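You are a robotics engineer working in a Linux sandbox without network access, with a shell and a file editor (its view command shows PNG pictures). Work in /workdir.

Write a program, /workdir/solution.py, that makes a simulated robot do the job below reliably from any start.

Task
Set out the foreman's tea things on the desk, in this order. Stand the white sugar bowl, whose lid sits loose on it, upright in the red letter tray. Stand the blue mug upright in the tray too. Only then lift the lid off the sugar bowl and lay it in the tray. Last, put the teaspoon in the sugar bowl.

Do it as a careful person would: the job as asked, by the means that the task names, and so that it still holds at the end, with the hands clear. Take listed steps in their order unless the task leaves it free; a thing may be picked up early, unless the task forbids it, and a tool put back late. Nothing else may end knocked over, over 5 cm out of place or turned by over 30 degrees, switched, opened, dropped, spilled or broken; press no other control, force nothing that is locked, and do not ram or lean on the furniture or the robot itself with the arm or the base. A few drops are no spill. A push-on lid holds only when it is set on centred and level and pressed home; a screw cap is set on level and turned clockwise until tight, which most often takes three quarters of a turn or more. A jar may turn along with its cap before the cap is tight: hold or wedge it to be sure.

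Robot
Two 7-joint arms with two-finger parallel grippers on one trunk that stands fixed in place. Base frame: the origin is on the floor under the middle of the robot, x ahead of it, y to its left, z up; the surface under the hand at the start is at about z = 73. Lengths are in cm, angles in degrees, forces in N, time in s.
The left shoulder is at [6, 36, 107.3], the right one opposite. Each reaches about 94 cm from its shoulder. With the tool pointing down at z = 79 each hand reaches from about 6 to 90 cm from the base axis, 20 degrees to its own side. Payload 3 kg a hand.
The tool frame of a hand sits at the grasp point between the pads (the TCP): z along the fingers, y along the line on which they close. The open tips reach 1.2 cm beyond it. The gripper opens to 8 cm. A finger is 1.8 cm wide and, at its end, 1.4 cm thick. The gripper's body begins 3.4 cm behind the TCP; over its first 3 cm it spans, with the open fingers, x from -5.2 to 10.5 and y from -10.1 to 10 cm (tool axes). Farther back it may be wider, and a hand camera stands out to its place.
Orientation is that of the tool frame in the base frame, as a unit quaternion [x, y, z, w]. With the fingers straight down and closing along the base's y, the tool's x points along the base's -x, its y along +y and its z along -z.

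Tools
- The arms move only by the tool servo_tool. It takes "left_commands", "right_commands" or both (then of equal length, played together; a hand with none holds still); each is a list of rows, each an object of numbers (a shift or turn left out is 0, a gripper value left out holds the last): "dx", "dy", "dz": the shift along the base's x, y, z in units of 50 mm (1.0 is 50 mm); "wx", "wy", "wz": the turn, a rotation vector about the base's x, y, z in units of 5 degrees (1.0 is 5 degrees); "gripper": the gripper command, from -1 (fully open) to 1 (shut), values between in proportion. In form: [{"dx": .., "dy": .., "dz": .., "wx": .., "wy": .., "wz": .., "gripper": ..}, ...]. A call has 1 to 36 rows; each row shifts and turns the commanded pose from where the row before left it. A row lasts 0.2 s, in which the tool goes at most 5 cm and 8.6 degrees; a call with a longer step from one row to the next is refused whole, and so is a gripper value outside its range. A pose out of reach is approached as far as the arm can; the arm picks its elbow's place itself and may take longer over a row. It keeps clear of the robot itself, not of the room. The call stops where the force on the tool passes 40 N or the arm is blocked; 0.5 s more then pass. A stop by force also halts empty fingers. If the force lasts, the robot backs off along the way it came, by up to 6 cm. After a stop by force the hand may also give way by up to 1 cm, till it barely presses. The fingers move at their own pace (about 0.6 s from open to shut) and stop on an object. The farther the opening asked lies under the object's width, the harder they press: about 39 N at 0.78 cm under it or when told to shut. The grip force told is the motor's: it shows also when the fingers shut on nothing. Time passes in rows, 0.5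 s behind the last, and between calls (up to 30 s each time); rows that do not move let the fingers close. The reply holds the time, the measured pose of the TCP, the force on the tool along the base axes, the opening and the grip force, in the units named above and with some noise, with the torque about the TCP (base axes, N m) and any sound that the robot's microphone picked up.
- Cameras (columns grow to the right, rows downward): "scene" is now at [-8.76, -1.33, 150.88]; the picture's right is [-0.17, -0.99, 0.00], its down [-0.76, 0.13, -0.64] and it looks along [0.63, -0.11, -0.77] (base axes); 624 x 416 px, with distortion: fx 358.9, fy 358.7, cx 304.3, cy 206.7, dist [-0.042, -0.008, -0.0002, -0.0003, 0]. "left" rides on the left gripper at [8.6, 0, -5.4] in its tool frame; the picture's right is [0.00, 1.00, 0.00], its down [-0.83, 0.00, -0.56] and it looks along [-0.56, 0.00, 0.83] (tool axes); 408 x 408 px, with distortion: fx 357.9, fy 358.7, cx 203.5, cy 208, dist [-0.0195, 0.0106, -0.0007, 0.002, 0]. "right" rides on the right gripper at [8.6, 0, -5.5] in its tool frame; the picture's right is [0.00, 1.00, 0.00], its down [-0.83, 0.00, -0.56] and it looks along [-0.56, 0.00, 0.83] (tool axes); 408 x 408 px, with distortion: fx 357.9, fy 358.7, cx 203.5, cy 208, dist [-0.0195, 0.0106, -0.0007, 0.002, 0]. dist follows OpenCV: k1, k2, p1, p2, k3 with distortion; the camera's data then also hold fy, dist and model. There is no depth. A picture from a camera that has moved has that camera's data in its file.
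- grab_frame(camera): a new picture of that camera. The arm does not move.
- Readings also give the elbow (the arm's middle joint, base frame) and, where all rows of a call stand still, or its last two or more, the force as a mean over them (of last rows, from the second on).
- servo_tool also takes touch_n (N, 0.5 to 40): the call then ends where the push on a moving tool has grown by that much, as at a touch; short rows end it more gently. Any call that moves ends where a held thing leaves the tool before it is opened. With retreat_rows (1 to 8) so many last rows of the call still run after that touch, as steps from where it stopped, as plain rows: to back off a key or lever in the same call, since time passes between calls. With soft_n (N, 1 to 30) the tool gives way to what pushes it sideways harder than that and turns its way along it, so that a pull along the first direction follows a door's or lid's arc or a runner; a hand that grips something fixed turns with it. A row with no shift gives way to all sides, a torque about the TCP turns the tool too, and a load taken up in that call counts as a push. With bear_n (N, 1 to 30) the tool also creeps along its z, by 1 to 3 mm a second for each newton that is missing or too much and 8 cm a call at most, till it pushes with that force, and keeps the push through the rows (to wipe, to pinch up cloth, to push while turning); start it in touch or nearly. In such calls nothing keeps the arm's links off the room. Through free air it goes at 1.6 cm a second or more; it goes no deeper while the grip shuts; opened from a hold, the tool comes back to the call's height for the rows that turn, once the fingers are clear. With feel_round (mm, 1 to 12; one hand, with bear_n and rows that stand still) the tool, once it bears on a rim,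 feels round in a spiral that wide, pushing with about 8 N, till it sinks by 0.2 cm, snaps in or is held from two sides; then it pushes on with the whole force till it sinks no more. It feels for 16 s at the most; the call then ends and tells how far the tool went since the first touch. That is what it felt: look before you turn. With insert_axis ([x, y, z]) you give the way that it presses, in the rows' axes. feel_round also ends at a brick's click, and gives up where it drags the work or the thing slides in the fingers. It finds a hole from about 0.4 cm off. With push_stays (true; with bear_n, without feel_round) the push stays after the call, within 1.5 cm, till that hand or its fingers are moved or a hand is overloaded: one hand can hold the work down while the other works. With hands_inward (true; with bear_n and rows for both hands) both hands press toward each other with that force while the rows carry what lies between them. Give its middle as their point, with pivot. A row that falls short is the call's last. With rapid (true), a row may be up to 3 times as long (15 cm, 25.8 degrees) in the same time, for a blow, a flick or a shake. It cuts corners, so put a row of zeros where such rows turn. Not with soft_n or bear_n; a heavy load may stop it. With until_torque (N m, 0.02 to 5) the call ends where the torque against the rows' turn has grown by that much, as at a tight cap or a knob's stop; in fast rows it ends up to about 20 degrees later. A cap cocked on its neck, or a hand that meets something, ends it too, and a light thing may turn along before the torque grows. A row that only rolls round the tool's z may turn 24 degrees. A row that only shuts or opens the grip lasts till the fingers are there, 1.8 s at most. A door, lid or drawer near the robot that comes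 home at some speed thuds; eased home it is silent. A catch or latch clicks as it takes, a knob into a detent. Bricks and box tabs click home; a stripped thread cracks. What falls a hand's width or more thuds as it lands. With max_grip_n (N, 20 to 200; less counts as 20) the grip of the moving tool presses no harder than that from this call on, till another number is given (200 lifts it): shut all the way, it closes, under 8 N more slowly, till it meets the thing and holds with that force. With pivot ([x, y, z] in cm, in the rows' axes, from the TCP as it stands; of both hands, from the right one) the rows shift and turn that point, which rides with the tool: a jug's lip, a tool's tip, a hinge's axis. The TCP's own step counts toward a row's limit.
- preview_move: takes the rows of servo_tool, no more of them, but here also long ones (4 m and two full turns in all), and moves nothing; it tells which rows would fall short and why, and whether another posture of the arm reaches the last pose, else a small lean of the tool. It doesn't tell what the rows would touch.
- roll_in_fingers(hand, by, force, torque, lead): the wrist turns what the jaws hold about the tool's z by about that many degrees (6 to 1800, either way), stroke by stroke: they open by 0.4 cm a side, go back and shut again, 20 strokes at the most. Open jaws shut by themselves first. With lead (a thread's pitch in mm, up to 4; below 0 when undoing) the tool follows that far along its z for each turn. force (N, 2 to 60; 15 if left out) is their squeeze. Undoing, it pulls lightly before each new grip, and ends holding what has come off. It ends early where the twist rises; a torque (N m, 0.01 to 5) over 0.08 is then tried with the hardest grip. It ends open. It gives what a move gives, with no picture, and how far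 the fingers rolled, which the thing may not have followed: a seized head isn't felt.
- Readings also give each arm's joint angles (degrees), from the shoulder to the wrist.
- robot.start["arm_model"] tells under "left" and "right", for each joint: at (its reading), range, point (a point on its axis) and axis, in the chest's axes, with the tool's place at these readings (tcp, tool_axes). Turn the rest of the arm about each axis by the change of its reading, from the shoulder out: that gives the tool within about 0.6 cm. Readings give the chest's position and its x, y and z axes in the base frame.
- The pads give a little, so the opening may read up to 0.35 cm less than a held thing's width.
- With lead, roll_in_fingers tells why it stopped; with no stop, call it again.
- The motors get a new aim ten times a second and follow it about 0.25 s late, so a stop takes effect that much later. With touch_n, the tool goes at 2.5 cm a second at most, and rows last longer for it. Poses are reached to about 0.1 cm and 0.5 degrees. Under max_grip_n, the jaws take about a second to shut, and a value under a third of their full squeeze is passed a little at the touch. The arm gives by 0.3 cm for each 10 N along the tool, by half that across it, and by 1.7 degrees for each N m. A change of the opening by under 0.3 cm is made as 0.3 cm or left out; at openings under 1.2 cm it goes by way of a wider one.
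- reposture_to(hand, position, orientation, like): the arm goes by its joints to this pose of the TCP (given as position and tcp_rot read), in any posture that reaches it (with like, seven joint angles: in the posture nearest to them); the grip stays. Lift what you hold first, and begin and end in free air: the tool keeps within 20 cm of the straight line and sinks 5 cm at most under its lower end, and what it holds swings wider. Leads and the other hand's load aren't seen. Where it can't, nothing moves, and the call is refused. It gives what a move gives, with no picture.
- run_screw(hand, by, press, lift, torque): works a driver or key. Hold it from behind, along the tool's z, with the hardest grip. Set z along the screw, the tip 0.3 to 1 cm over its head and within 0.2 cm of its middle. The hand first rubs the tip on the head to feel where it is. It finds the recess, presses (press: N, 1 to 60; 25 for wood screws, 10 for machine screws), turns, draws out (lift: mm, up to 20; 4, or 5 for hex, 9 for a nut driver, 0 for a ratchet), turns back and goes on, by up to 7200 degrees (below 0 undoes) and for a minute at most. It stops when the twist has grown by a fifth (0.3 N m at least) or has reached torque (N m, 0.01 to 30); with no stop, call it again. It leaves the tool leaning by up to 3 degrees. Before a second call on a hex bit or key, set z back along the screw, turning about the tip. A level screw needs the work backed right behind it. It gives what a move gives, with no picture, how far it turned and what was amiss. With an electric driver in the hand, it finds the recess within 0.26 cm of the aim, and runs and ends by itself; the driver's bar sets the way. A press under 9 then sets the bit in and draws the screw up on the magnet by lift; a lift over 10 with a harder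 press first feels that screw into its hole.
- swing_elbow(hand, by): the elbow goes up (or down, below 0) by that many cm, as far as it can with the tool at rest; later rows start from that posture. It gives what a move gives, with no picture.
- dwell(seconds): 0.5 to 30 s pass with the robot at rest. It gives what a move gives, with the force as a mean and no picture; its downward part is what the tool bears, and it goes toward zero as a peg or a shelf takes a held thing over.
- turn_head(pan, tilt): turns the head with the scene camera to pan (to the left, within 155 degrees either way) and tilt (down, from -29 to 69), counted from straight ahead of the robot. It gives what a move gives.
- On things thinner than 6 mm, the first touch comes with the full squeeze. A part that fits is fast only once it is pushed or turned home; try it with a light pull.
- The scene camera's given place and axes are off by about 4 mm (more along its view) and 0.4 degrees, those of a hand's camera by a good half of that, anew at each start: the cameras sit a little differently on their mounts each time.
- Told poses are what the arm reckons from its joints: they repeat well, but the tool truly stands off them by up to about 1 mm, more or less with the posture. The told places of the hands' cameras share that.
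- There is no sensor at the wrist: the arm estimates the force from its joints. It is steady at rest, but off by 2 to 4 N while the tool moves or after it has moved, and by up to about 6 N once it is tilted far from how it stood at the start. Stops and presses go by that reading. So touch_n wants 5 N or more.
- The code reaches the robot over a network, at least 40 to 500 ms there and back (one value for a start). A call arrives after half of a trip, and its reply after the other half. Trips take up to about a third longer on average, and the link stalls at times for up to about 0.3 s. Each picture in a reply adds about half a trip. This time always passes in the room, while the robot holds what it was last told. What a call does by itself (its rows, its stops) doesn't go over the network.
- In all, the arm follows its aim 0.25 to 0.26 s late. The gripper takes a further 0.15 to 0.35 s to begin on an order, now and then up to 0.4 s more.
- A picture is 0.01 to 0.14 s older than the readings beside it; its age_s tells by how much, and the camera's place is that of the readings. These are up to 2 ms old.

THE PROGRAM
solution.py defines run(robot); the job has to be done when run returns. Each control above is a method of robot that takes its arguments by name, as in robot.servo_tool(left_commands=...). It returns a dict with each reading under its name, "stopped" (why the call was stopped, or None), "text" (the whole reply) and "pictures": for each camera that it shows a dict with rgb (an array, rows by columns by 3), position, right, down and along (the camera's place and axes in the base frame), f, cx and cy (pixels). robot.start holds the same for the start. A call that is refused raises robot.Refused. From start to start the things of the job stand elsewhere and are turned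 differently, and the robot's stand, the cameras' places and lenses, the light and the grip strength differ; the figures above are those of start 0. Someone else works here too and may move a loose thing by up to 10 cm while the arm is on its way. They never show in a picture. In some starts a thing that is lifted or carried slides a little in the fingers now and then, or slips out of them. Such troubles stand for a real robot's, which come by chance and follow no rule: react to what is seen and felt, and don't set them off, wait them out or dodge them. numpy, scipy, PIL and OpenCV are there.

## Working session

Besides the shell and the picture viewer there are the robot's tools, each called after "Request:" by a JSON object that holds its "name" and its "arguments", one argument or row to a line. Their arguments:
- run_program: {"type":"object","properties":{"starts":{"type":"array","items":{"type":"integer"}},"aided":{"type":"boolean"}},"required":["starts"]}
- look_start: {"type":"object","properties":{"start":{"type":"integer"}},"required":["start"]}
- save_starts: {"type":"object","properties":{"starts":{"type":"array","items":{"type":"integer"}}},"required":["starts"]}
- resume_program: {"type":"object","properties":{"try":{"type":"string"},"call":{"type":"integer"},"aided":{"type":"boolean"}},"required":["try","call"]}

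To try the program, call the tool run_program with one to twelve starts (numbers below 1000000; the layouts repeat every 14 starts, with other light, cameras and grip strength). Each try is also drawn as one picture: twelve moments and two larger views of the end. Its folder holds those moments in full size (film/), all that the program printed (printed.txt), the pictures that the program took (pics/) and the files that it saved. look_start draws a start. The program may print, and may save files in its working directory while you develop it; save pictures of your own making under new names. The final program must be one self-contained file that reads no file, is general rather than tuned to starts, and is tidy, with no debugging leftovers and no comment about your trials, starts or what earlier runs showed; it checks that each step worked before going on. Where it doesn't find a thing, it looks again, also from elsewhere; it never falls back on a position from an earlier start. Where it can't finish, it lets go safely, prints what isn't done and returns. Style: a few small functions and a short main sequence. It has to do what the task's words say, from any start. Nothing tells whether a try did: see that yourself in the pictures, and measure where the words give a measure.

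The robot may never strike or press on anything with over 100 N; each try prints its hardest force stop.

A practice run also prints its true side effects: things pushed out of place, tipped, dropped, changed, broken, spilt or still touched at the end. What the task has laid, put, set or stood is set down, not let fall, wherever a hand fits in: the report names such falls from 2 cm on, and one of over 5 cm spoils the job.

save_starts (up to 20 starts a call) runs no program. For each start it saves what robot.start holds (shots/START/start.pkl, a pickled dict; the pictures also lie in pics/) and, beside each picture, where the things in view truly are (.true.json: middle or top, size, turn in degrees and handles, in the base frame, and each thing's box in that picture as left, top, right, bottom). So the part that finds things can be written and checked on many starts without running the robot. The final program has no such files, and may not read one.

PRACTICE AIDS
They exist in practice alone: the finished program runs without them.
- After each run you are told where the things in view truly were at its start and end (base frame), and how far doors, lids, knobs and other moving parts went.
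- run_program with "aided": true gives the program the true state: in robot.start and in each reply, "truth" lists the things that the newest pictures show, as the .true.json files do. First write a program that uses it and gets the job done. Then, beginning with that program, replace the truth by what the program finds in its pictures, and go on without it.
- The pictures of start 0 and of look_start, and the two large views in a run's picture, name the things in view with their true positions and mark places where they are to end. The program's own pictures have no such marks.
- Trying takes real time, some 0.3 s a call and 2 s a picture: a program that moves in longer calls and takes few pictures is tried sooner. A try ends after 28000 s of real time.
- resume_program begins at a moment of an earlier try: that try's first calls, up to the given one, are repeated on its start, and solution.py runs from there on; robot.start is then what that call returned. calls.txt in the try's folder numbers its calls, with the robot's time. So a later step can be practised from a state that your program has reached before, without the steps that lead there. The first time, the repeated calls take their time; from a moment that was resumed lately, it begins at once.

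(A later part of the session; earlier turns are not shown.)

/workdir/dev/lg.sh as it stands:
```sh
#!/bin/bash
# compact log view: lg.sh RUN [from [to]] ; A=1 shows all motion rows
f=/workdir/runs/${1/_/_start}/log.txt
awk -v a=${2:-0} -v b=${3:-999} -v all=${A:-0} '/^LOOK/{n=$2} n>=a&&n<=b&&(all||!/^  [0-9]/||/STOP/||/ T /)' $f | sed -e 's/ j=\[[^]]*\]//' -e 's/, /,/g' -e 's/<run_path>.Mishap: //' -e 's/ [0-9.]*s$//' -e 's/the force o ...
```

```bash
cd /workdir; dev/lg.sh 030_0 | head -220
```

```text
CAL left [ 0.088 -0.015  0.232]
CAL right [-0.065 -0.043 -0.007]
LOOK 1 5.7s | mug q0.49 e=[-0.13,0.25] 1 | spoon q0.31 e=[-0.1,0.1] -1 LOST ['tray','bowl']
LOOK 2 2.2s | mug q0.49 e=[0.03,-0.08] -0 | lidded bowl q0.75 e=[0.12,-0.12] LOST ['tray']
ELBOW right [12.0,-3.0,16.0,109.0,1.0,74.0,28.0] -> [12.0,-3.0,16.0,109.0,1.0,74.0,28.0] [54.0,-9.9,116.1,-0.1,-0.0,-0.0] 0.9 None
LOOK 3 1.3s LOST ['tray']
LOOK 4 1.2s | tray q0.45 e=[0.03,-0.14] 0
TOPPLE 18.336179136843576 -67
PLAN mug left c=16.0 h=64 g=[71.9,21.2,81.9,-114.2,45.0] r=[65.8,29.8,77.9,21.3,-44.9] goal=[58.5,23.5,76.9],18
LOOK 5 0.6s | mug q0.33 e=[0.04,-0.06] 0 | lidded bowl q0.27 e=[-0.04,-0.55]
PLAN mug left c=13.7 h=64 g=[71.9,21.3,81.9,-113.6,45.0] r=[65.8,29.8,77.9,21.3,-44.9] goal=[58.5,23.5,76.9],18
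LOOK 6 0.3s | lidded bowl q0.30 e=[-0.0,-0.47]
PLAN mug left c=13.5 h=64 g=[71.9,21.3,81.9,-113.6,45.0] r=[65.8,29.8,77.9,21.3,-44.9] goal=[58.5,23.5,76.9],18
  53.9 l n=10 T [71.81,21.29,81.72,-113.88,45.2,0.21] F=[0.6,-1.9,2.4] w=3.57  
MOVED mug [66.4,22.4,77.7] 174.0 -> [66.7,23.0,77.8] 167.0 tilt 0
HELD mug [66.8,22.9,79.1] 167.0 tilt 2 foot 74.1
PLAN mug left c=9.3 h=64 g=[71.9,21.3,81.9,-113.6,45.0] r=[65.8,29.8,77.9,21.3,-44.9] goal=[58.5,23.5,76.9],18
HELD mug [63.5,23.6,79.1] -73.0 tilt 87 foot 73.6
HELD mug [63.5,23.6,79.1] -73.0 tilt 87 foot 73.6
LOOK 7
PLAN mug left c=6.8 h=64 g=[71.9,21.3,81.9,-113.6,45.0] r=[65.8,29.8,77.9,21.3,-44.9] goal=[58.5,23.5,76.9],18
HELD mug [63.5,23.7,78.2] -73.0 tilt 87 foot 72.7
  68.4 l n=2 T [65.79,29.83,79.39,21.42,-44.79,4.51] F=[-1.2,-3.1,-1.7] w=0.58  
HELD mug [63.5,23.6,76.5] -73.0 tilt 88 foot 71.0
  71.4 l n=12 T [65.82,29.83,77.58,21.34,-45.32,4.46] F=[-0.5,-1.2,-0.8] w=0.58 STOP touch
RELEASE mug
HELD mug [63.9,23.0,76.1] -74.0 tilt 89 foot 69.9
TOPPLED
ELBOW left [119.0,45.0,-142.0,150.0,28.0,71.0,-42.0] -> [137.0,38.0,-158.0,150.0,15.0,66.0,-31.0] [39.9,47.0,108.0,-0.1,0.5,-0.2] 1.2 None
LOOK 8 1.6s LOST ['mug']
LOOK 9 5.8s | mug q0.12 at [68.1,26.0,76.8] 196 90 | spoon q0.30 e=[-0.2,-0.17] 1
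PLAN mug right c=18.7 h=95 g=[58.4,27.0,78.0,193.9,-36.9] r=[78.7,-34.8,82.4,70.0,53.0] goal=[75.6,-32.7,73.4],140
ELBOW left [124.0,42.0,-146.0,150.0,24.0,69.0,-39.0] -> [136.0,38.0,-157.0,150.0,16.0,66.0,-32.0] [40.0,46.9,108.0,-0.2,0.3,-0.3] 1.1 None
LOOK 10 4.2s LOST ['mug']
MISHAP the mug is not to be seen
LOOK 11 1.6s LOST ['mug']
LOOK 12 5.1s | mug q0.10 at [68.1,26.0,76.8] 196 90 | spoon q0.30 e=[0.05,-0.08] 0
PLAN mug right c=19.8 h=106 g=[58.5,27.1,76.5,212.5,-42.5] r=[74.6,-54.6,82.3,50.0,45.0] goal=[72.4,-51.6,73.4],100
ELBOW left [124.0,42.0,-146.0,150.0,25.0,69.0,-39.0] -> [136.0,38.0,-157.0,150.0,16.0,66.0,-32.0] [40.0,46.9,108.0,0.2,0.3,-0.3] 1.2 None
LOOK 13 4.3s | mug q0.01 at [67.9,25.9,76.8] 196 90
PLAN mug right c=17.5 h=106 g=[58.3,27.1,76.5,212.5,-42.5] r=[74.6,-54.6,82.3,50.0,45.0] goal=[72.4,-51.6,73.4],100
LOOK 14 3.6s | mug q0.36 at [59.1,23.3,76.8] 376 90 | spoon q0.33 e=[0.19,-0.05] 0
PLAN mug left c=21.1 h=64 g=[66.6,29.3,77.8,19.2,-44.9] r=[64.7,-27.1,82.3,-10.0,45.0] goal=[64.9,-30.9,73.4],280
MISHAP the arm fell short
ELBOW left [62.0,-81.0,-56.0,144.0,-57.0,101.0,33.0] -> [0.0,-36.0,-16.0,150.0,-11.0,65.0,-9.0] [40.0,47.0,108.1,-0.1,-0.2,0.3] 2.2 None
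LOOK 15 1.8s LOST ['mug']
LOOK 16 4.4s | mug q0.13 at [68.4,25.8,76.8] 195 90 | spoon q0.28 e=[0.03,-0.13] -0
PLAN mug right c=19.8 h=106 g=[58.8,27.1,76.5,211.3,-42.5] r=[74.6,-54.6,82.3,50.0,45.0] goal=[72.4,-51.6,73.4],100
ELBOW left [-1.0,-36.0,-16.0,150.0,-10.0,65.0,-10.0] -> [-1.0,-36.0,-16.0,150.0,-10.0,65.0,-9.0] [40.0,47.0,108.0,-0.3,-0.2,0.1] 0.9 None
LOOK 17 4.0s | mug q0.00 at [67.9,25.7,76.8] 195 90
PLAN mug right c=17.7 h=106 g=[58.3,27.1,76.5,211.3,-42.5] r=[74.6,-54.6,82.3,50.0,45.0] goal=[72.4,-51.6,73.4],100
LOOK 18 4.4s | mug q0.38 at [59.1,23.3,76.8] 376 90 | spoon q0.36 e=[0.14,-0.08] 0
PLAN mug left c=21.7 h=52 g=[66.7,29.4,76.5,-0.7,-42.5] r=[64.7,-27.1,82.3,-10.0,45.0] goal=[64.9,-30.9,73.4],300
MISHAP the arm fell short
LOOK 19 1.7s LOST ['mug']
LOOK 20 6.4s | mug q0.11 at [68.1,26.0,76.8] 196 90 | spoon q0.32 e=[-0.16,-0.18] 2
PLAN mug right c=19.8 h=106 g=[58.5,27.1,76.5,212.5,-42.5] r=[74.6,-54.6,82.3,50.0,45.0] goal=[72.4,-51.6,73.4],100
LOOK 21 4.1s | mug q0.06 at [68.3,26.1,76.8] 197 90
PLAN mug right c=17.6 h=106 g=[58.7,27.1,76.5,213.1,-42.5] r=[74.6,-54.6,82.3,50.0,45.0] goal=[72.4,-51.6,73.4],100
LOOK 22 4.4s | mug q0.38 at [59.1,23.3,76.8] 376 90 | spoon q0.33 e=[0.16,-0.1] 1
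PLAN mug left c=26.2 h=64 g=[66.6,29.2,77.8,18.6,-44.9] r=[64.7,-27.1,82.3,-10.0,45.0] goal=[64.9,-30.9,73.4],280
MISHAP the arm fell short
LOOK 23 1.9s LOST ['mug']
LOOK 24 5.0s | mug q0.14 at [68.3,26.1,76.8] 197 90 | spoon q0.33 e=[-0.1,-0.11] 1
PLAN mug right c=19.9 h=106 g=[58.6,27.1,76.5,213.7,-42.5] r=[74.6,-54.6,82.3,50.0,45.0] goal=[72.4,-51.6,73.4],100
LOOK 25 3.4s | mug q0.06 at [68.3,26.1,76.8] 197 90
PLAN mug right c=17.5 h=106 g=[58.6,27.1,76.5,213.7,-42.5] r=[74.6,-54.6,82.3,50.0,45.0] goal=[72.4,-51.6,73.4],100
LOOK 26 4.6s | mug q0.38 at [59.1,23.3,76.8] 376 90 | spoon q0.35 e=[0.23,-0.07] 0
PLAN mug left c=26.7 h=52 g=[66.7,29.4,76.5,-0.7,-42.5] r=[64.7,-27.1,82.3,-10.0,45.0] goal=[64.9,-30.9,73.4],300
MISHAP the arm fell short
LOOK 27 2.2s LOST ['mug']
LOOK 28 6.5s | mug q0.11 at [68.3,25.9,76.8] 195 90 | spoon q0.33 e=[-0.09,-0.15] 1
PLAN mug right c=19.8 h=106 g=[58.7,27.2,76.5,211.3,-42.5] r=[74.6,-54.6,82.3,50.0,45.0] goal=[72.4,-51.6,73.4],100
LOOK 29 2.8s | mug q0.00 at [67.9,25.8,76.8] 195 90
PLAN mug right c=17.7 h=106 g=[58.3,27.1,76.5,211.3,-42.5] r=[74.6,-54.6,82.3,50.0,45.0] goal=[72.4,-51.6,73.4],100
LOOK 30 4.2s | mug q0.39 at [59.1,23.4,76.8] 376 90 | spoon q0.36 e=[0.2,-0.03] 0
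PLAN mug left c=27.3 h=77 g=[67.0,28.7,79.1,32.0,-33.6] r=[67.2,15.0,82.0,-90.0,53.0] goal=[63.5,14.0,73.0],180
MISHAP the arm fell short
LOOK 31 1.8s LOST ['mug']
LOOK 32 6.0s | mug q0.10 at [68.3,25.9,76.8] 195 90 | spoon q0.31 e=[-0.11,-0.17] 1
PLAN mug right c=19.8 h=106 g=[58.7,27.2,76.5,211.3,-42.5] r=[74.6,-54.6,82.3,50.0,45.0] goal=[72.4,-51.6,73.4],100
LOOK 33 4.2s | mug q0.02 at [67.9,25.8,76.8] 196 90
PLAN mug right c=17.8 h=106 g=[58.3,27.1,76.5,211.9,-42.5] r=[74.6,-54.6,82.3,50.0,45.0] goal=[72.4,-51.6,73.4],100
LOOK 34 4.4s | mug q0.37 at [59.1,23.3,76.8] 376 90 | spoon q0.34 e=[0.16,-0.06] 1
PLAN mug left c=29.5 h=155 g=[68.4,23.5,79.8,-8.2,-28.7] r=[65.7,10.9,82.0,50.0,53.0] goal=[63.5,14.0,73.0],20
LOOK 35 3.9s | mug q0.34 at [58.9,23.2,76.8] 376 90
PLAN mug left c=27.2 h=155 g=[68.3,23.5,79.8,-8.2,-28.7] r=[65.7,10.9,82.0,50.0,53.0] goal=[63.5,14.0,73.0],20
LOOK 36 3.9s | mug q0.18 at [58.9,23.2,76.8] 374 90 | lidded bowl q0.55 e=[-0.08,-0.31]
PLAN mug left c=27.7 h=155 g=[68.3,23.2,79.8,-10.0,-28.7] r=[65.7,10.9,82.0,50.0,53.0] goal=[63.5,14.0,73.0],20
  448.6 l n=14 T [71.15,22.69,79.93,-10.05,-28.98,-43.23] F=[-0.5,-2.5,2.9] w=3.59  
HELD mug [63.7,23.4,77.8] -72.0 tilt 89 foot 71.1
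PLAN mug left c=18.5 h=155 g=[68.3,23.2,79.8,-10.0,-28.7] r=[65.7,10.9,82.0,50.0,53.0] goal=[63.5,14.0,73.0],20
HELD mug [64.6,14.5,81.1] 34.0 tilt 3 foot 76.1
HELD mug [64.6,14.5,81.1] 34.0 tilt 3 foot 76.1
LOOK 37
PLAN mug left c=16.0 h=155 g=[68.3,23.2,79.8,-10.0,-28.7] r=[65.7,10.9,82.0,50.0,53.0] goal=[63.5,14.0,73.0],20
HELD mug [64.6,14.6,79.5] 34.0 tilt 3 foot 74.5
  466.6 l n=4 T [65.64,10.96,83.81,49.93,52.84,-0.24] F=[2.7,-1.3,-0.5] w=0.61  
HELD mug [64.7,14.5,78.0] 34.0 tilt 3 foot 72.9
  469.4 l n=12 T [65.68,10.93,82.24,49.93,52.84,-0.24] F=[3.6,-0.1,-3.4] w=0.61 STOP touch
RELEASE mug
HELD mug [64.8,14.6,77.7] 34.0 tilt 0 foot 73.0
LOOK 38 0.7s | mug q0.49 e=[0.02,0.08] 1
ELBOW left [40.0,-54.0,-48.0,148.0,-38.0,78.0,16.0] -> [-13.0,-35.0,-4.0,151.0,-3.0,64.0,-15.0] [40.0,46.9,108.0,0.0,-0.1,0.3] 1.9 None
LOOK 39
PLAN mug right c=1.4 h=60 g=[59.7,12.7,80.7,104.8,0.0] r=[62.1,-28.5,81.1,50.0,0.0] goal=[64.9,-30.9,73.4],340
LOOK 40 0.6s | mug q0.46 e=[0.11,-0.16] 1
PLAN mug right c=-0.8 h=60 g=[59.8,12.4,80.7,104.8,0.0] r=[62.1,-28.5,81.1,50.0,0.0] goal=[64.9,-30.9,73.4],340
LOOK 41 0.7s | mug q0.39 e=[0.07,-0.16] -0
PLAN mug right c=-0.8 h=60 g=[59.7,12.5,80.7,103.6,0.0] r=[62.1,-28.5,81.1,50.0,0.0] goal=[64.9,-30.9,73.4],340
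  502.1 r n=11 T [59.82,12.52,80.63,104.13,0.36,0.28] F=[-1.6,-2.1,-0.7] w=3.59  
HELD mug [64.8,14.5,79.1] 32.0 tilt 2 foot 74.1
PLAN mug right c=1.1 h=60 g=[59.7,12.5,80.7,103.6,0.0] r=[62.1,-28.5,81.1,50.0,0.0] goal=[64.9,-30.9,73.4],340
HELD mug [66.5,-31.4,86.1] -27.0 tilt 2 foot 81.1
HELD mug [66.5,-31.4,86.1] -27.0 tilt 2 foot 81.1
LOOK 42
PLAN mug right c=-1.4 h=60 g=[59.7,12.5,80.7,103.6,0.0] r=[62.1,-28.5,81.1,50.0,0.0] goal=[64.9,-30.9,73.4],340
HELD mug [66.5,-31.5,79.2] -27.0 tilt 2 foot 74.2
  519.4 r n=14 T [62.15,-28.46,82.55,50.31,0.3,0.37] F=[-1.1,-0.7,-3.7] w=0.42  
HELD mug [66.6,-31.5,78.2] -27.0 tilt 2 foot 73.2
  521.5 r n=12 T [62.21,-28.41,81.53,50.31,0.25,0.26] F=[-1.3,-0.4,-2.9] w=0.42 STOP touch
HELD mug [66.6,-31.5,78.2] -27.0 tilt 1 foot 73.3
  522.9 r n=7 T [62.15,-28.44,81.48,50.31,0.21,-0.35] F=[-0.6,-1.6,-3.3] w=0.42 STOP touch
RELEASE mug
HELD mug [66.5,-31.4,78.1] -26.0 tilt 0 foot 73.4
LOOK 43 0.5s | mug q0.49 e=[-0.13,-0.08] 1
LOOK 44
```

```bash
cd /workdir; cat dev/wrap.py
```

```text
# ======== DEV WRAPPER
import pickle as _pk, time as _tm, traceback as _tb
_CHEAT=False; _LOG=[]; _T={}; _N=[0]; _R=[None]
def _log(*a):
    with open('log.txt','a') as f: print(*a,file=f)
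_TN={'tray':'letter tray','mug':'mug','bowl':'sugar bowl','lid':'sugar bowl lid','spoon':'teaspoon'}
def _true(shape):
    t=_T.get(_TN[shape])
    if not t: return None
    p=np.r_[t['centre'][:2],t['foot_top_z'][0]]
    if shape=='mug': p=p-turned((1.9,0,0),t['yaw'])
    return Thing(shape,p,t['yaw'])
_J=[None]; _LAST={}
def _held(): return _J[0].desk.held
def _upd(r):
    _R[0]=r; now={t['name']:t for t in r.get('truth',[]) or []}; _T.update(now)
    for n in _TN:
        t=now.get(_TN[n])
        if t:
            o=_LAST.get(n); _LAST[n]=t
            if o and n!=_held() and not(n=='lid' and _held()=='bowl') and (np.linalg.norm(np.subtract(o['centre'],t['centre']))>.6 or abs(o['tilt']-t['tilt'])>8):
                _log('MOVED',n,o['centre'],o['yaw'],'->',t['centre'],t['yaw'],'tilt',t['tilt'])
            elif n==_held(): _log('HELD',n,t['centre'],t['yaw'],'tilt',t['tilt'],'foot',t['foot_top_z'][0])
_send=Hand.send
def _send2(self,rows,**o):
    s=_send(self,rows,**o); r=self.reading; _upd(r)
    _log(f"  {r['clock']:.1f} {self.name[0]} n={len(rows)} {'T' if o else ''} {np.round(self.measured(),2).tolist()} F={r[self.name+'_force']} w={self.width} j={np.round(r[self.name+'_joint angles']).astype(int).tolist()}", ('STOP '+s.split(': ',1)[-1][:45]) if s else '', r.get('sound','') or r.get('sounds',''))
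    if 'microphone' in r['text'] or 'sound' in r['text'] or 'heard' in r['text']: _log('   TEXT',r['text'][-200:].replace('\n',' / '))
    return s
Hand.send=_send2
_view=Hand.view
def _view2(self,**kw):
    rb=self.robot
    class P:
        def grab_frame(_,**k):
            r=rb.grab_frame(**k); _upd(r); return r
    self.robot=P(); v=_view(self,**kw); self.robot=rb; v.hand=self; v.reading=_R[0]; return v
Hand.view=_view2
_update=Desk.update
def _dump(self): return {k:(t.shape,t.place,t.yaw,t.pitch,t.spin,t.seen_from) for k,t in self.things.items()}
def _update2(self,view,target=(0,0,0)):
    _N[0]+=1; t0=_tm.process_time(); before=_dump(self); lost0=dict(self.lost)
    seen=_update(self,view,target); line=f'LOOK {_N[0]} {_tm.process_time()-t0:.1f}s'
    for n in seen:
        t=self.things.get(n); tt=_true(n)
        if not t: continue
        line+=f' | {t.shape} q{view.without([] if t.pitch else self.screens(view,n)).quality(t):.2f}'
        if tt and not t.pitch: line+=f' e={np.round(t.place-tt.place,2).tolist()[:2]}'+(f' {(t.yaw-tt.yaw+180)%360-180:.0f}' if n not in('bowl','lid') else '')
        else: line+=f' at {np.round(t.place,1).tolist()} {t.yaw:.0f} {t.pitch}'
    _log(line,*(['LOST',list(self.lost)] if self.lost else []))
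    r=view.reading; h=view.hand
    _pk.dump(dict(pic=r['pictures'][h.name],sideways=h.camera_offset.copy(),clear=np.packbits(view.clear),truth=r.get('truth'),before=before,lost=lost0,target=target,
        lid_on='lid' not in self.things and _held()!='lid',held=_held(),pose=h.measured(),after=_dump(self)),open(f'v{_N[0]:02d}.pkl','wb'))
    return seen
Desk.update=_update2
_plan=plan
def plan(name,desk,hands,held=None):
    t0=_tm.process_time(); m=_plan(name,desk,hands,held)
    _log(f'PLAN {name} {m.hand.name} c={m.cost:.1f} h={m.hold} g={np.round(m.grasp[:5],1).tolist()} r={np.round(m.release[:5],1).tolist()} goal={np.round(m.goal.place,1).tolist()},{m.goal.yaw:.0f} {_tm.process_time()-t0:.1f}s')
    return m
_cal=Hand.calibrate
def _cal2(self):
    _cal(self); _log('CAL',self.name,np.round(self.camera_offset,3))
Hand.calibrate=_cal2
_rel=Job.release
def _rel2(self):
    _log('RELEASE',self.busy.thing.name); _rel(self)
Job.release=_rel2
_rec=Job.recover
def _rec2(self,name):
    _log('MISHAP',_tb.format_exc().splitlines()[-1]); _rec(self,name)
Job.recover=_rec2
_ini=Job.__init__
def _ini2(self,robot):
    _J[0]=self; _ini(self,robot)
Job.__init__=_ini2
_sur=Job.survey
def _sur2(self):
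    _J[0]=self; _sur(self); d=self.desk
    _pk.dump(dict(bare=np.packbits(d.bare),covered=np.packbits(d.covered),things=_dump(d)),open('desk.pkl','wb'))
Job.survey=_sur2
_hla=Job.has_lid_alone
def _hla2(self):
    r=_hla(self)
    if self.busy.thing.shape=='lidded bowl' and self.busy.hand.width<7.8: _log('LIDALONE',r,self.busy.hand.width)
    return r
Job.has_lid_alone=_hla2
_fi=Hand.feel_in
def _fi2(self):
    _fi(self); _log('FEEL',self.reading['text'][:420].replace('\n',' / '))
Hand.feel_in=_fi2
_re=Hand.raise_elbow
def _re2(self):
    a=self.reading; _re(self); r=self.reading
    if r is not a: _log('ELBOW',self.name,np.round(a[self.name+'_joint angles']).tolist(),'->',np.round(r[self.name+'_joint angles']).tolist(),np.round(self.measured(),1).tolist(),round(r['clock']-a['clock'],1),r['stopped'])
Hand.raise_elbow=_re2
```

```bash
cd /workdir; for s in 3 8 12; do echo "=== $s"; dev/lg.sh 030_$s | sed -n '/TOPPLE /,$p' | grep -v '^HELD' | head -48; done
```

```text
=== 3
TOPPLE 107.44599789828574 -67
PLAN mug left c=18.3 h=52 g=[56.5,34.6,81.9,101.4,45.0] r=[70.1,48.9,76.6,91.1,-42.5] goal=[76.4,41.5,76.9],107
LOOK 5 0.5s | mug q0.36 e=[0.14,-0.04] -0
PLAN mug left c=16.0 h=52 g=[56.5,34.8,81.9,100.8,45.0] r=[70.1,48.9,76.6,91.1,-42.5] goal=[76.4,41.5,76.9],107
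LOOK 6 0.6s | mug q0.40 e=[0.21,-0.4] -10
PLAN mug left c=17.0 h=52 g=[56.3,35.0,81.9,90.8,45.0] r=[70.1,48.9,76.6,91.1,-42.5] goal=[76.4,41.5,76.9],107
  65.8 l n=10 T [56.25,35.05,81.79,91.03,44.97,-0.16] F=[0.1,0.5,1.3] w=3.62  
MOVED mug [61.0,37.4,77.7] 46.0 -> [61.3,36.3,77.8] 34.0 tilt 0
PLAN mug left c=10.1 h=52 g=[56.3,35.0,81.9,90.8,45.0] r=[70.1,48.9,76.6,91.1,-42.5] goal=[76.4,41.5,76.9],107
LOOK 7
PLAN mug left c=7.6 h=52 g=[56.3,35.0,81.9,90.8,45.0] r=[70.1,48.9,76.6,91.1,-42.5] goal=[76.4,41.5,76.9],107
  78.6 l n=2 T [70.0,48.87,78.1,90.99,-42.66,-23.55] F=[-0.7,-1.6,-3.1] w=0.62  
  82.0 l n=12 T [70.04,48.92,76.11,90.89,-42.62,-23.57] F=[1.1,-0.9,-1.4] w=0.62 STOP touch
RELEASE mug
TOPPLED
ELBOW left [-86.0,-65.0,54.0,146.0,47.0,87.0,-60.0] -> [-30.0,-36.0,11.0,150.0,7.0,64.0,-24.0] [40.0,47.1,108.0,0.2,0.1,0.1] 2.2 None
LOOK 8 1.7s LOST ['mug']
LOOK 9 3.5s | mug q0.53 at [76.6,41.6,76.8] 465 90
MISHAP there is no room for the hand
LOOK 10 1.5s LOST ['mug']
LOOK 11 3.6s | mug q0.52 at [76.6,41.6,76.8] 465 90
MISHAP there is no room for the hand
LOOK 12 1.8s LOST ['mug']
LOOK 13 4.0s | mug q0.52 at [76.6,41.6,76.8] 465 90
MISHAP there is no room for the hand
LOOK 14 1.6s LOST ['mug']
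LOOK 15 4.4s | mug q0.51 at [76.5,41.5,76.8] 465 90
MISHAP there is no room for the hand
LOOK 16 1.1s LOST ['mug']
LOOK 17 3.6s | mug q0.51 at [76.6,41.6,76.8] 466 90
MISHAP there is no room for the hand
ELBOW left [-35.0,-36.0,16.0,150.0,10.0,65.0,-27.0] -> [-35.0,-36.0,16.0,150.0,10.0,65.0,-27.0] [40.0,47.1,108.0,0.2,0.1,-0.0] 1.1 None
LOOK 18 1.5s LOST ['mug']
LOOK 19 4.2s | mug q0.51 at [76.5,41.6,76.8] 465 90
MISHAP there is no room for the hand
ELBOW left [-36.0,-36.0,16.0,150.0,11.0,65.0,-27.0] -> [-20.0,-35.0,2.0,151.0,2.0,64.0,-19.0] [40.0,47.1,108.0,0.3,0.1,-0.0] 1.5 None
LOOK 20 1.7s LOST ['mug']
LOOK 21 3.6s | mug q0.51 at [76.6,41.6,76.8] 466 90
MISHAP there is no room for the hand
LOOK 22 1.8s LOST ['mug']
LOOK 23 4.0s | mug q0.52 at [76.5,41.6,76.8] 465 90
MISHAP there is no room for the hand
LOOK 24 1.8s LOST ['mug']
LOOK 25 3.2s | mug q0.53 at [76.6,41.6,76.8] 465 90
MISHAP there is no room for the hand
=== 8
TOPPLE 12.301250556019184 -67
PLAN mug left c=19.2 h=53 g=[62.0,48.9,82.0,105.7,53.0] r=[66.4,43.7,76.7,-0.1,-35.1] goal=[58.4,38.0,76.9],12
LOOK 5 0.6s | mug q0.34 e=[0.04,-0.06] 10
PLAN mug left c=19.3 h=53 g=[62.5,48.5,82.0,116.3,53.0] r=[66.4,43.7,76.7,-0.1,-35.1] goal=[58.4,38.0,76.9],12
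LOOK 6 0.6s | mug q0.40 e=[0.11,-0.1] 1
PLAN mug left c=18.6 h=53 g=[62.2,48.9,82.0,106.9,53.0] r=[66.4,43.7,76.7,-0.1,-35.1] goal=[58.4,38.0,76.9],12
  57.7 l n=9 T [62.1,49.05,81.93,107.09,52.85,-0.23] F=[-0.8,0.4,-0.1] w=3.58  
MOVED mug [66.5,52.3,77.7] 53.0 -> [66.9,51.4,77.8] 43.0 tilt 1
PLAN mug left c=6.5 h=53 g=[62.2,48.9,82.0,106.9,53.0] r=[66.4,43.7,76.7,-0.1,-35.1] goal=[58.4,38.0,76.9],12
LOOK 7
PLAN mug left c=4.0 h=53 g=[62.2,48.9,82.0,106.9,53.0] r=[66.4,43.7,76.7,-0.1,-35.1] goal=[58.4,38.0,76.9],12
  72.2 l n=2 T [66.41,43.62,78.23,-0.13,-35.23,-20.59] F=[1.9,1.5,-4.3] w=0.64  
  74.2 l n=12 T [66.43,43.68,77.39,-0.24,-35.73,-21.02] F=[2.4,0.7,-3.2] w=0.64 STOP touch
  75.4 l n=8 T [66.38,43.56,77.47,-0.17,-35.22,-20.72] F=[2.2,-0.2,-2.1] w=0.64 STOP touch
RELEASE mug
TOPPLED
ELBOW left [-94.0,-75.0,56.0,145.0,54.0,96.0,-66.0] -> [-32.0,-36.0,13.0,150.0,9.0,65.0,-25.0] [39.9,47.0,107.9,0.2,-0.0,-0.3] 2.3 None
LOOK 8 2.0s | tray q0.47 e=[0.19,-0.1] 1 LOST ['mug']
LOOK 9 5.7s | spoon q0.37 e=[-0.08,-0.09] -1 | mug q0.25 at [59.0,36.5,76.8] 385 90
PLAN mug left c=17.7 h=64 g=[65.5,43.6,77.8,28.3,-44.9] r=[62.3,-10.8,82.3,30.0,45.0] goal=[64.9,-13.6,73.4],320
MISHAP the arm fell short
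ELBOW left [-36.0,-36.0,16.0,150.0,11.0,65.0,-27.0] -> [-36.0,-36.0,16.0,150.0,11.0,65.0,-27.0] [40.0,47.1,108.0,0.0,0.1,-0.2] 1.0 None
LOOK 10 2.5s | tray q0.47 e=[0.16,-0.07] 1 LOST ['mug']
LOOK 11 5.2s | spoon q0.37 e=[-0.19,-0.06] -0 | mug q0.23 at [58.9,36.3,76.8] 386 90
PLAN mug left c=18.4 h=53 g=[65.4,43.8,76.6,14.0,-35.1] r=[62.2,-10.8,82.4,30.0,53.0] goal=[64.9,-13.5,73.4],340
LOOK 12 4.1s | spoon q0.22 e=[-0.22,0.22] 4 | mug q0.37 at [59.1,36.3,76.8] 28 90
PLAN mug left c=16.1 h=53 g=[65.4,43.9,76.6,15.2,-35.1] r=[62.2,-10.8,82.4,30.0,53.0] goal=[64.9,-13.5,73.4],340
LOOK 13 2.3s | mug q0.35 at [59.1,36.3,76.8] 28 90
PLAN mug left c=15.9 h=53 g=[65.4,43.9,76.6,15.2,-35.1] r=[62.2,-10.8,82.4,30.0,53.0] goal=[64.9,-13.5,73.4],340
  144.0 l n=17 T [68.19,44.67,76.67,15.07,-35.08,-20.87] F=[2.3,0.6,-0.3] w=3.64  
MOVED mug [64.1,37.2,76.1] -62.0 -> [63.9,37.3,76.8] -62.0 tilt 87
PLAN mug left c=13.3 h=53 g=[65.4,43.9,76.6,15.2,-35.1] r=[62.2,-10.8,82.4,30.0,53.0] goal=[64.9,-13.5,73.4],340
LOOK 14 0.5s | lidded bowl q0.14 e=[0.2,0.16]
PLAN mug left c=10.8 h=53 g=[65.4,43.9,76.6,15.2,-35.1] r=[62.2,-10.8,82.4,30.0,53.0] goal=[64.9,-13.5,73.4],340
  164.6 l n=15 T [61.99,-10.71,84.17,30.08,53.19,-0.29] F=[-1.6,-2.6,-3.1] w=0.62  
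  167.3 l n=12 T [62.07,-10.76,82.66,30.08,53.19,-0.29] F=[-3.7,-2.7,-2.6] w=0.62 STOP touch
RELEASE mug
LOOK 15 0.7s | mug q0.52 e=[-0.03,-0.02] -0
LOOK 16 0.4s | tray q0.47 e=[0.16,-0.12] 1
=== 12
TOPPLE 165.82821700695112 -67
PLAN mug left c=29.9 h=77 g=[62.2,41.4,82.0,74.1,53.0] r=[70.0,44.1,79.2,-177.8,-33.6] goal=[79.6,44.8,76.9],166
LOOK 5 0.6s | mug q0.29 e=[0.04,-0.17] 0
PLAN mug left c=27.6 h=77 g=[62.1,41.1,82.0,74.1,53.0] r=[70.0,44.1,79.2,-177.8,-33.6] goal=[79.6,44.8,76.9],166
LOOK 6
PLAN mug left c=27.3 h=77 g=[62.1,41.1,82.0,74.1,53.0] r=[70.0,44.1,79.2,-177.8,-33.6] goal=[79.6,44.8,76.9],166
  53.5 l n=9 T [62.1,41.15,82.05,74.34,52.98,0.09] F=[-0.9,-0.7,-0.2] w=3.55  
MOVED mug [67.5,40.3,77.8] -19.0 -> [67.1,39.6,77.8] -28.0 tilt 0
PLAN mug left c=16.9 h=77 g=[62.1,41.1,82.0,74.1,53.0] r=[70.0,44.1,79.2,-177.8,-33.6] goal=[79.6,44.8,76.9],166
MISHAP the arm fell short
  83.4 l n=2 T [62.01,41.18,83.67,73.96,52.73,-0.03] F=[-1.8,-0.7,-3.1] w=0.58  
  86.0 l n=12 T [62.05,41.12,82.2,74.18,52.79,-0.32] F=[-1.0,0.4,-4.0] w=0.58 STOP touch
RELEASE mug
ELBOW left [-56.0,-42.0,34.0,149.0,23.0,69.0,-39.0] -> [-28.0,-35.0,9.0,150.0,5.0,64.0,-23.0] [40.0,47.1,108.0,-0.1,-0.1,0.3] 1.4 None
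LOOK 7 2.0s LOST ['mug']
LOOK 8 2.9s | mug q0.48 e=[0.03,0.01] 0
PLAN mug left c=33.7 h=56 g=[64.3,44.0,81.4,-157.6,25.0] r=[66.6,-23.0,81.4,-50.0,25.0] goal=[69.8,-21.0,73.0],80
LOOK 9 2.3s | mug q0.35 e=[0.32,0.02] -0
PLAN mug left c=31.7 h=56 g=[64.6,44.0,81.4,-158.2,25.0] r=[66.6,-23.0,81.4,-50.0,25.0] goal=[69.8,-21.0,73.0],80
LOOK 10 2.0s | mug q0.32 e=[0.25,0.04] -0
PLAN mug left c=31.3 h=56 g=[64.6,44.1,81.4,-158.2,25.0] r=[66.6,-23.0,81.4,-50.0,25.0] goal=[69.8,-21.0,73.0],80
  122.6 l n=11 T [64.6,44.04,81.31,-158.37,25.0,0.4] F=[1.0,0.0,-0.2] w=3.58  
MOVED mug [66.9,39.5,77.7] -28.0 -> [67.7,40.0,77.8] -19.0 tilt 0
PLAN mug left c=31.5 h=56 g=[64.6,44.1,81.4,-158.2,25.0] r=[66.6,-23.0,81.4,-50.0,25.0] goal=[69.8,-21.0,73.0],80
LOOK 11
PLAN mug left c=29.0 h=56 g=[64.6,44.1,81.4,-158.2,25.0] r=[66.6,-23.0,81.4,-50.0,25.0] goal=[69.8,-21.0,73.0],80
  135.3 l n=4 T [66.67,-23.02,82.97,-50.38,24.96,0.39] F=[-0.9,0.0,-3.4] w=0.62  
  137.7 l n=12 T [66.71,-23.03,81.87,-50.47,24.92,0.78] F=[-1.0,0.5,-3.1] w=0.62 STOP touch
  139.0 l n=7 T [66.63,-23.07,81.9,-50.37,24.86,0.34] F=[-0.6,0.9,-2.3] w=0.62 STOP touch
RELEASE mug
LOOK 12 1.0s | tray q0.46 e=[0.23,-0.16] -0 | mug q0.49 e=[0.26,0.07] 1
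ELBOW left [10.0,-38.0,-25.0,150.0,-16.0,66.0,-3.0] -> [4.0,-37.0,-20.0,150.0,-13.0,65.0,-6.0] [40.2,47.1,107.9,0.6,0.2,-0.2] 0.9 None
LOOK 13
```

```bash
cd /workdir; for s in 0 8 12; do echo "=== $s";  grep -B4 -m2 'MISHAP.*fell short' runs/030_start$s/log.txt | cut -c1-220; done; for s in 5 10; do echo "=== $s"; dev/lg.sh 030_$s | sed -n '/TOPPLED/,$p' | head -42; done
```

```text
=== 0
PLAN mug left c=21.1 h=64 g=[66.6, 29.3, 77.8, 19.2, -44.9] r=[64.7, -27.1, 82.3, -10.0, 45.0] goal=[64.9, -30.9, 73.4],280 1.5s
  163.4 r n=36  [41.4, -39.77, 105.61, 21.43, -4.07, 2.52] F=[1.2, 1.3, -0.2] w=3.59 j=[2, -31, -7, 150, -4, 65, -24]  
  164.8 r n=4  [39.86, -47.0, 107.85, 0.11, 0.0, 0.34] F=[1.0, 1.3, -1.1] w=3.59 j=[-8, -35, -10, 151, -6, 64, -13]  
  168.1 l n=13  [71.79, 33.61, 90.86, 17.06, -38.73, 3.46] F=[0.2, -1.3, -0.6] w=3.59 j=[164, -78, -119, 29, -44, 123, 29]  
MISHAP <run_path>.Mishap: the arm fell short
--
PLAN mug left c=21.7 h=52 g=[66.7, 29.4, 76.5, -0.7, -42.5] r=[64.7, -27.1, 82.3, -10.0, 45.0] goal=[64.9, -30.9, 73.4],300 1.8s
  216.4 r n=36  [41.53, -39.59, 105.59, 21.2, -4.1, 2.4] F=[-0.9, 0.1, -1.5] w=3.59 j=[0, -30, -6, 150, -3, 65, -25]  
  217.9 r n=4  [39.94, -46.77, 107.82, -0.11, 0.23, 0.11] F=[0.2, 0.4, -0.2] w=3.59 j=[-9, -35, -8, 151, -5, 64, -13]  
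  221.2 l n=12  [72.45, 34.61, 85.59, -0.91, -38.58, -21.08] F=[0.3, -2.0, 0.9] w=3.59 j=[-4, 77, -5, 26, 24, 116, 3]  
MISHAP <run_path>.Mishap: the arm fell short
=== 8
  93.1 l n=5  [51.38, 37.79, 97.92, 2.29, -0.01, -0.34] F=[-0.7, -0.1, -1.3] w=3.64 j=[-30, -10, 28, 143, 7, 46, -5]  
LOOK 9 5.7s | spoon q0.37 e=[-0.08, -0.09] -1 | mug q0.25 at [59.0, 36.5, 76.8] 385 90
PLAN mug left c=17.7 h=64 g=[65.5, 43.6, 77.8, 28.3, -44.9] r=[62.3, -10.8, 82.3, 30.0, 45.0] goal=[64.9, -13.6, 73.4],320 1.8s
  103.8 l n=11  [71.28, 46.32, 86.74, 24.71, -38.48, 3.54] F=[1.5, -0.8, -1.7] w=3.64 j=[-16, 74, 16, 29, -8, 116, 17]  
MISHAP <run_path>.Mishap: the arm fell short
=== 12
HELD mug [71.3, 47.3, 80.8] 169.0 tilt 60 foot 74.2
  67.2 l n=36  [75.31, 43.26, 84.68, -92.44, -4.18, 18.49] F=[-0.5, -1.4, -3.0] w=0.58 j=[-143, -50, 134, 103, 61, 32, -136]  
HELD mug [74.8, 49.7, 80.0] 110.0 tilt 79 foot 74.1
  70.5 l n=18  [72.74, 43.77, 82.8, -145.82, -22.21, 24.41] F=[0.8, -0.7, -2.8] w=0.58 j=[-120, -99, 96, 114, 132, 78, -208]  
MISHAP <run_path>.Mishap: the arm fell short
=== 5
TOPPLED
ELBOW left [34.0,-50.0,-44.0,149.0,-34.0,74.0,12.0] -> [-2.0,-36.0,-14.0,151.0,-10.0,65.0,-9.0] [40.0,46.8,108.0,-0.0,0.2,0.1] 1.6 None
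ELBOW right [5.0,-12.0,16.0,118.0,3.0,74.0,20.0] -> [5.0,-12.0,16.0,118.0,3.0,73.0,20.0] [52.0,-17.0,116.0,0.0,-0.0,0.0] 0.9 None
LOOK 12 1.6s LOST ['mug']
LOOK 13 4.3s | mug q0.06 at [65.2,43.3,76.8] 255 90
PLAN mug left c=16.3 h=94 g=[59.4,35.7,77.8,-108.2,-44.9] r=[61.3,-9.1,82.3,-110.0,45.0] goal=[64.5,-11.2,73.4],320
LOOK 14 4.9s LOST ['mug']
MISHAP the mug is not to be seen
ELBOW right [5.0,-12.0,16.0,118.0,3.0,73.0,20.0] -> [5.0,-12.0,16.0,118.0,3.0,73.0,20.0] [51.9,-17.1,116.1,0.0,-0.0,0.0] 0.8 None
LOOK 15 2.0s LOST ['mug']
LOOK 16 2.8s | mug q0.46 at [63.0,34.2,76.8] 437 90
PLAN mug left c=19.5 h=65 g=[61.4,43.8,78.0,79.6,-36.9] r=[61.8,-8.4,82.4,30.0,53.0] goal=[64.5,-11.2,73.4],320
LOOK 17 2.5s | mug q0.36 at [63.0,34.2,76.8] 77 90
PLAN mug left c=17.1 h=65 g=[61.5,43.8,78.0,79.6,-36.9] r=[61.8,-8.4,82.4,30.0,53.0] goal=[64.5,-11.2,73.4],320
LOOK 18 2.7s | mug q0.31 at [63.0,34.2,76.8] 77 90
PLAN mug left c=17.2 h=65 g=[61.5,43.8,78.0,79.0,-36.9] r=[61.8,-8.4,82.4,30.0,53.0] goal=[64.5,-11.2,73.4],320
  183.4 l n=23 T [62.23,46.56,77.75,79.4,-36.9,3.92] F=[0.2,0.4,-0.3] w=3.6  
HELD mug [65.8,38.3,77.9] -13.0 tilt 87 foot 71.9
PLAN mug left c=15.2 h=65 g=[61.5,43.8,78.0,79.0,-36.9] r=[61.8,-8.4,82.4,30.0,53.0] goal=[64.5,-11.2,73.4],320
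HELD mug [65.5,-12.7,86.7] -43.0 tilt 4 foot 81.7
HELD mug [65.5,-12.7,86.7] -43.0 tilt 4 foot 81.7
LOOK 19 0.2s | lidded bowl q0.22 e=[-0.17,-0.25]
PLAN mug left c=12.7 h=65 g=[61.5,43.8,78.0,79.0,-36.9] r=[61.8,-8.4,82.4,30.0,53.0] goal=[64.5,-11.2,73.4],320
HELD mug [65.5,-12.7,79.5] -42.0 tilt 3 foot 74.5
  202.4 l n=15 T [61.92,-8.77,83.77,30.35,52.91,-0.08] F=[0.7,1.1,-3.6] w=0.6  
HELD mug [65.5,-12.6,78.3] -43.0 tilt 3 foot 73.3
  204.8 l n=12 T [61.94,-8.66,82.52,30.35,52.91,-0.08] F=[0.3,1.2,-3.5] w=0.6 STOP touch
RELEASE mug
HELD mug [65.7,-12.4,78.1] -40.0 tilt 0 foot 73.4
LOOK 20 0.9s | tray q0.30 e=[0.06,-0.21] -1 | mug q0.51 e=[-0.03,-0.1] 1
ELBOW right [6.0,-12.0,15.0,118.0,3.0,73.0,20.0] -> [6.0,-12.0,15.0,118.0,3.0,73.0,20.0] [52.0,-17.3,116.1,0.0,-0.0,0.0] 0.8 None
LOOK 21
=== 10
TOPPLED
ELBOW left [24.0,-44.0,-37.0,150.0,-27.0,70.0,5.0] -> [7.0,-38.0,-23.0,150.0,-15.0,66.0,-5.0] [40.1,46.8,107.9,0.0,0.1,0.0] 1.5 None
LOOK 8 1.8s LOST ['mug']
LOOK 9 2.9s | mug q0.08 at [70.7,50.7,76.8] 258 90
PLAN mug left c=15.0 h=94 g=[65.2,42.8,77.8,-105.3,-44.9] r=[57.2,-21.7,82.3,-110.0,45.0] goal=[60.4,-23.7,73.4],320
LOOK 10 4.3s LOST ['mug']
MISHAP the mug is not to be seen
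ELBOW left [5.0,-37.0,-21.0,150.0,-13.0,65.0,-6.0] -> [-4.0,-36.0,-13.0,151.0,-8.0,64.0,-11.0] [40.1,46.9,107.8,0.1,0.1,-0.2] 1.3 None
LOOK 11 1.7s LOST ['mug']
LOOK 12 3.7s | mug q0.47 at [68.6,41.5,76.8] 437 90
PLAN mug left c=16.3 h=64 g=[67.1,51.0,77.8,79.8,-44.9] r=[58.9,-20.2,82.3,10.0,45.0] goal=[60.4,-23.7,73.4],300
LOOK 13 3.3s | mug q0.42 at [68.6,41.3,76.8] 437 90
PLAN mug left c=13.9 h=64 g=[67.1,50.8,77.8,79.8,-44.9] r=[58.9,-20.2,82.3,10.0,45.0] goal=[60.4,-23.7,73.4],300
LOOK 14 2.5s | mug q0.36 at [68.6,41.5,76.8] 436 90
PLAN mug left c=17.4 h=52 g=[67.0,51.1,76.5,59.9,-42.5] r=[58.9,-20.2,82.3,10.0,45.0] goal=[60.4,-23.7,73.4],320
LOOK 15 3.5s | mug q0.42 at [68.6,41.4,76.8] 436 90
PLAN mug left c=15.0 h=52 g=[67.0,51.0,76.5,59.9,-42.5] r=[58.9,-20.2,82.3,10.0,45.0] goal=[60.4,-23.7,73.4],320
LOOK 16 2.0s | mug q0.20 at [68.5,41.5,76.8] 437 90
PLAN mug left c=15.1 h=52 g=[66.9,51.0,76.5,60.5,-42.5] r=[58.9,-20.2,82.3,10.0,45.0] goal=[60.4,-23.7,73.4],320
  161.4 l n=18 T [68.44,53.42,76.46,60.62,-42.39,-23.24] F=[-0.1,0.9,-0.1] w=3.57  
HELD mug [71.1,45.7,78.0] -13.0 tilt 86 foot 72.1
PLAN mug left c=8.7 h=52 g=[66.9,51.0,76.5,60.5,-42.5] r=[58.9,-20.2,82.3,10.0,45.0] goal=[60.4,-23.7,73.4],320
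HELD mug [61.4,-25.0,86.7] -44.0 tilt 4 foot 81.7
HELD mug [61.3,-25.0,86.7] -44.0 tilt 4 foot 81.7
LOOK 17
PLAN mug left c=6.2 h=52 g=[66.9,51.0,76.5,60.5,-42.5] r=[58.9,-20.2,82.3,10.0,45.0] goal=[60.4,-23.7,73.4],320
HELD mug [61.4,-25.0,79.6] -44.0 tilt 4 foot 74.6
  182.1 l n=15 T [59.04,-20.41,83.75,10.31,45.08,-0.31] F=[0.2,-1.1,-3.7] w=0.61  
HELD mug [61.3,-25.0,78.3] -44.0 tilt 3 foot 73.3
  184.8 l n=12 T [59.01,-20.34,82.45,10.27,44.91,-0.52] F=[-0.2,-2.3,-2.5] w=0.61 STOP touch
RELEASE mug
HELD mug [61.7,-24.7,78.1] -42.0 tilt 0 foot 73.4
LOOK 18 0.5s | mug q0.51 e=[0.05,-0.06] 1
ELBOW left [5.0,-37.0,-21.0,150.0,-14.0,65.0,-6.0] -> [-4.0,-36.0,-13.0,150.0,-9.0,64.0,-11.0] [40.1,46.9,108.0,-0.3,0.2,0.3] 1.3 None
LOOK 19
```

```bash
cd /workdir/dev; cat vv.py | head -40; python3 vv.py - 030_0:9,13,14 030_5:13,14,16 030_10:9,12
```

```text
from data import *
ims=[]; col=sys.argv[1]
for a in sys.argv[2:]:
    run,ns=a.split(':'); run=run.replace('_','_start')
    for n in ns.split(','):
        v,d=load(f'/workdir/runs/{run}/v{int(n):02d}.pkl'); im=v.rgb.copy(); im[v.clear==0]=im[v.clear==0]*.6
        for key,c0 in (('before',(255,255,0)),('after',(0,255,0))):
          for k,t in d[key].items():
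            if key=='after' or k not in d['after']: c,_=cv2.findContours(v.cover(old(t).parts()),0,1); cv2.drawContours(im,c,-1,c0,1)
        cv2.putText(im,f'{run[4:]}:{n}',(5,15),0,.5,(255,255,0),1); ims.append(im)
        for c in col.split(',') if col!='-' else []: ims.append(np.dstack([np.uint8((v.colours[c]+1)*127)]*3))
nc=min(4,len(ims))
while len(ims)%nc: ims.append(ims[0]*0)
cv2.imwrite('/workdir/dev/v.png',np.vstack([np.hstack(ims[i:i+nc]) for i in range(0,len(ims),nc)])[...,::-1])
```

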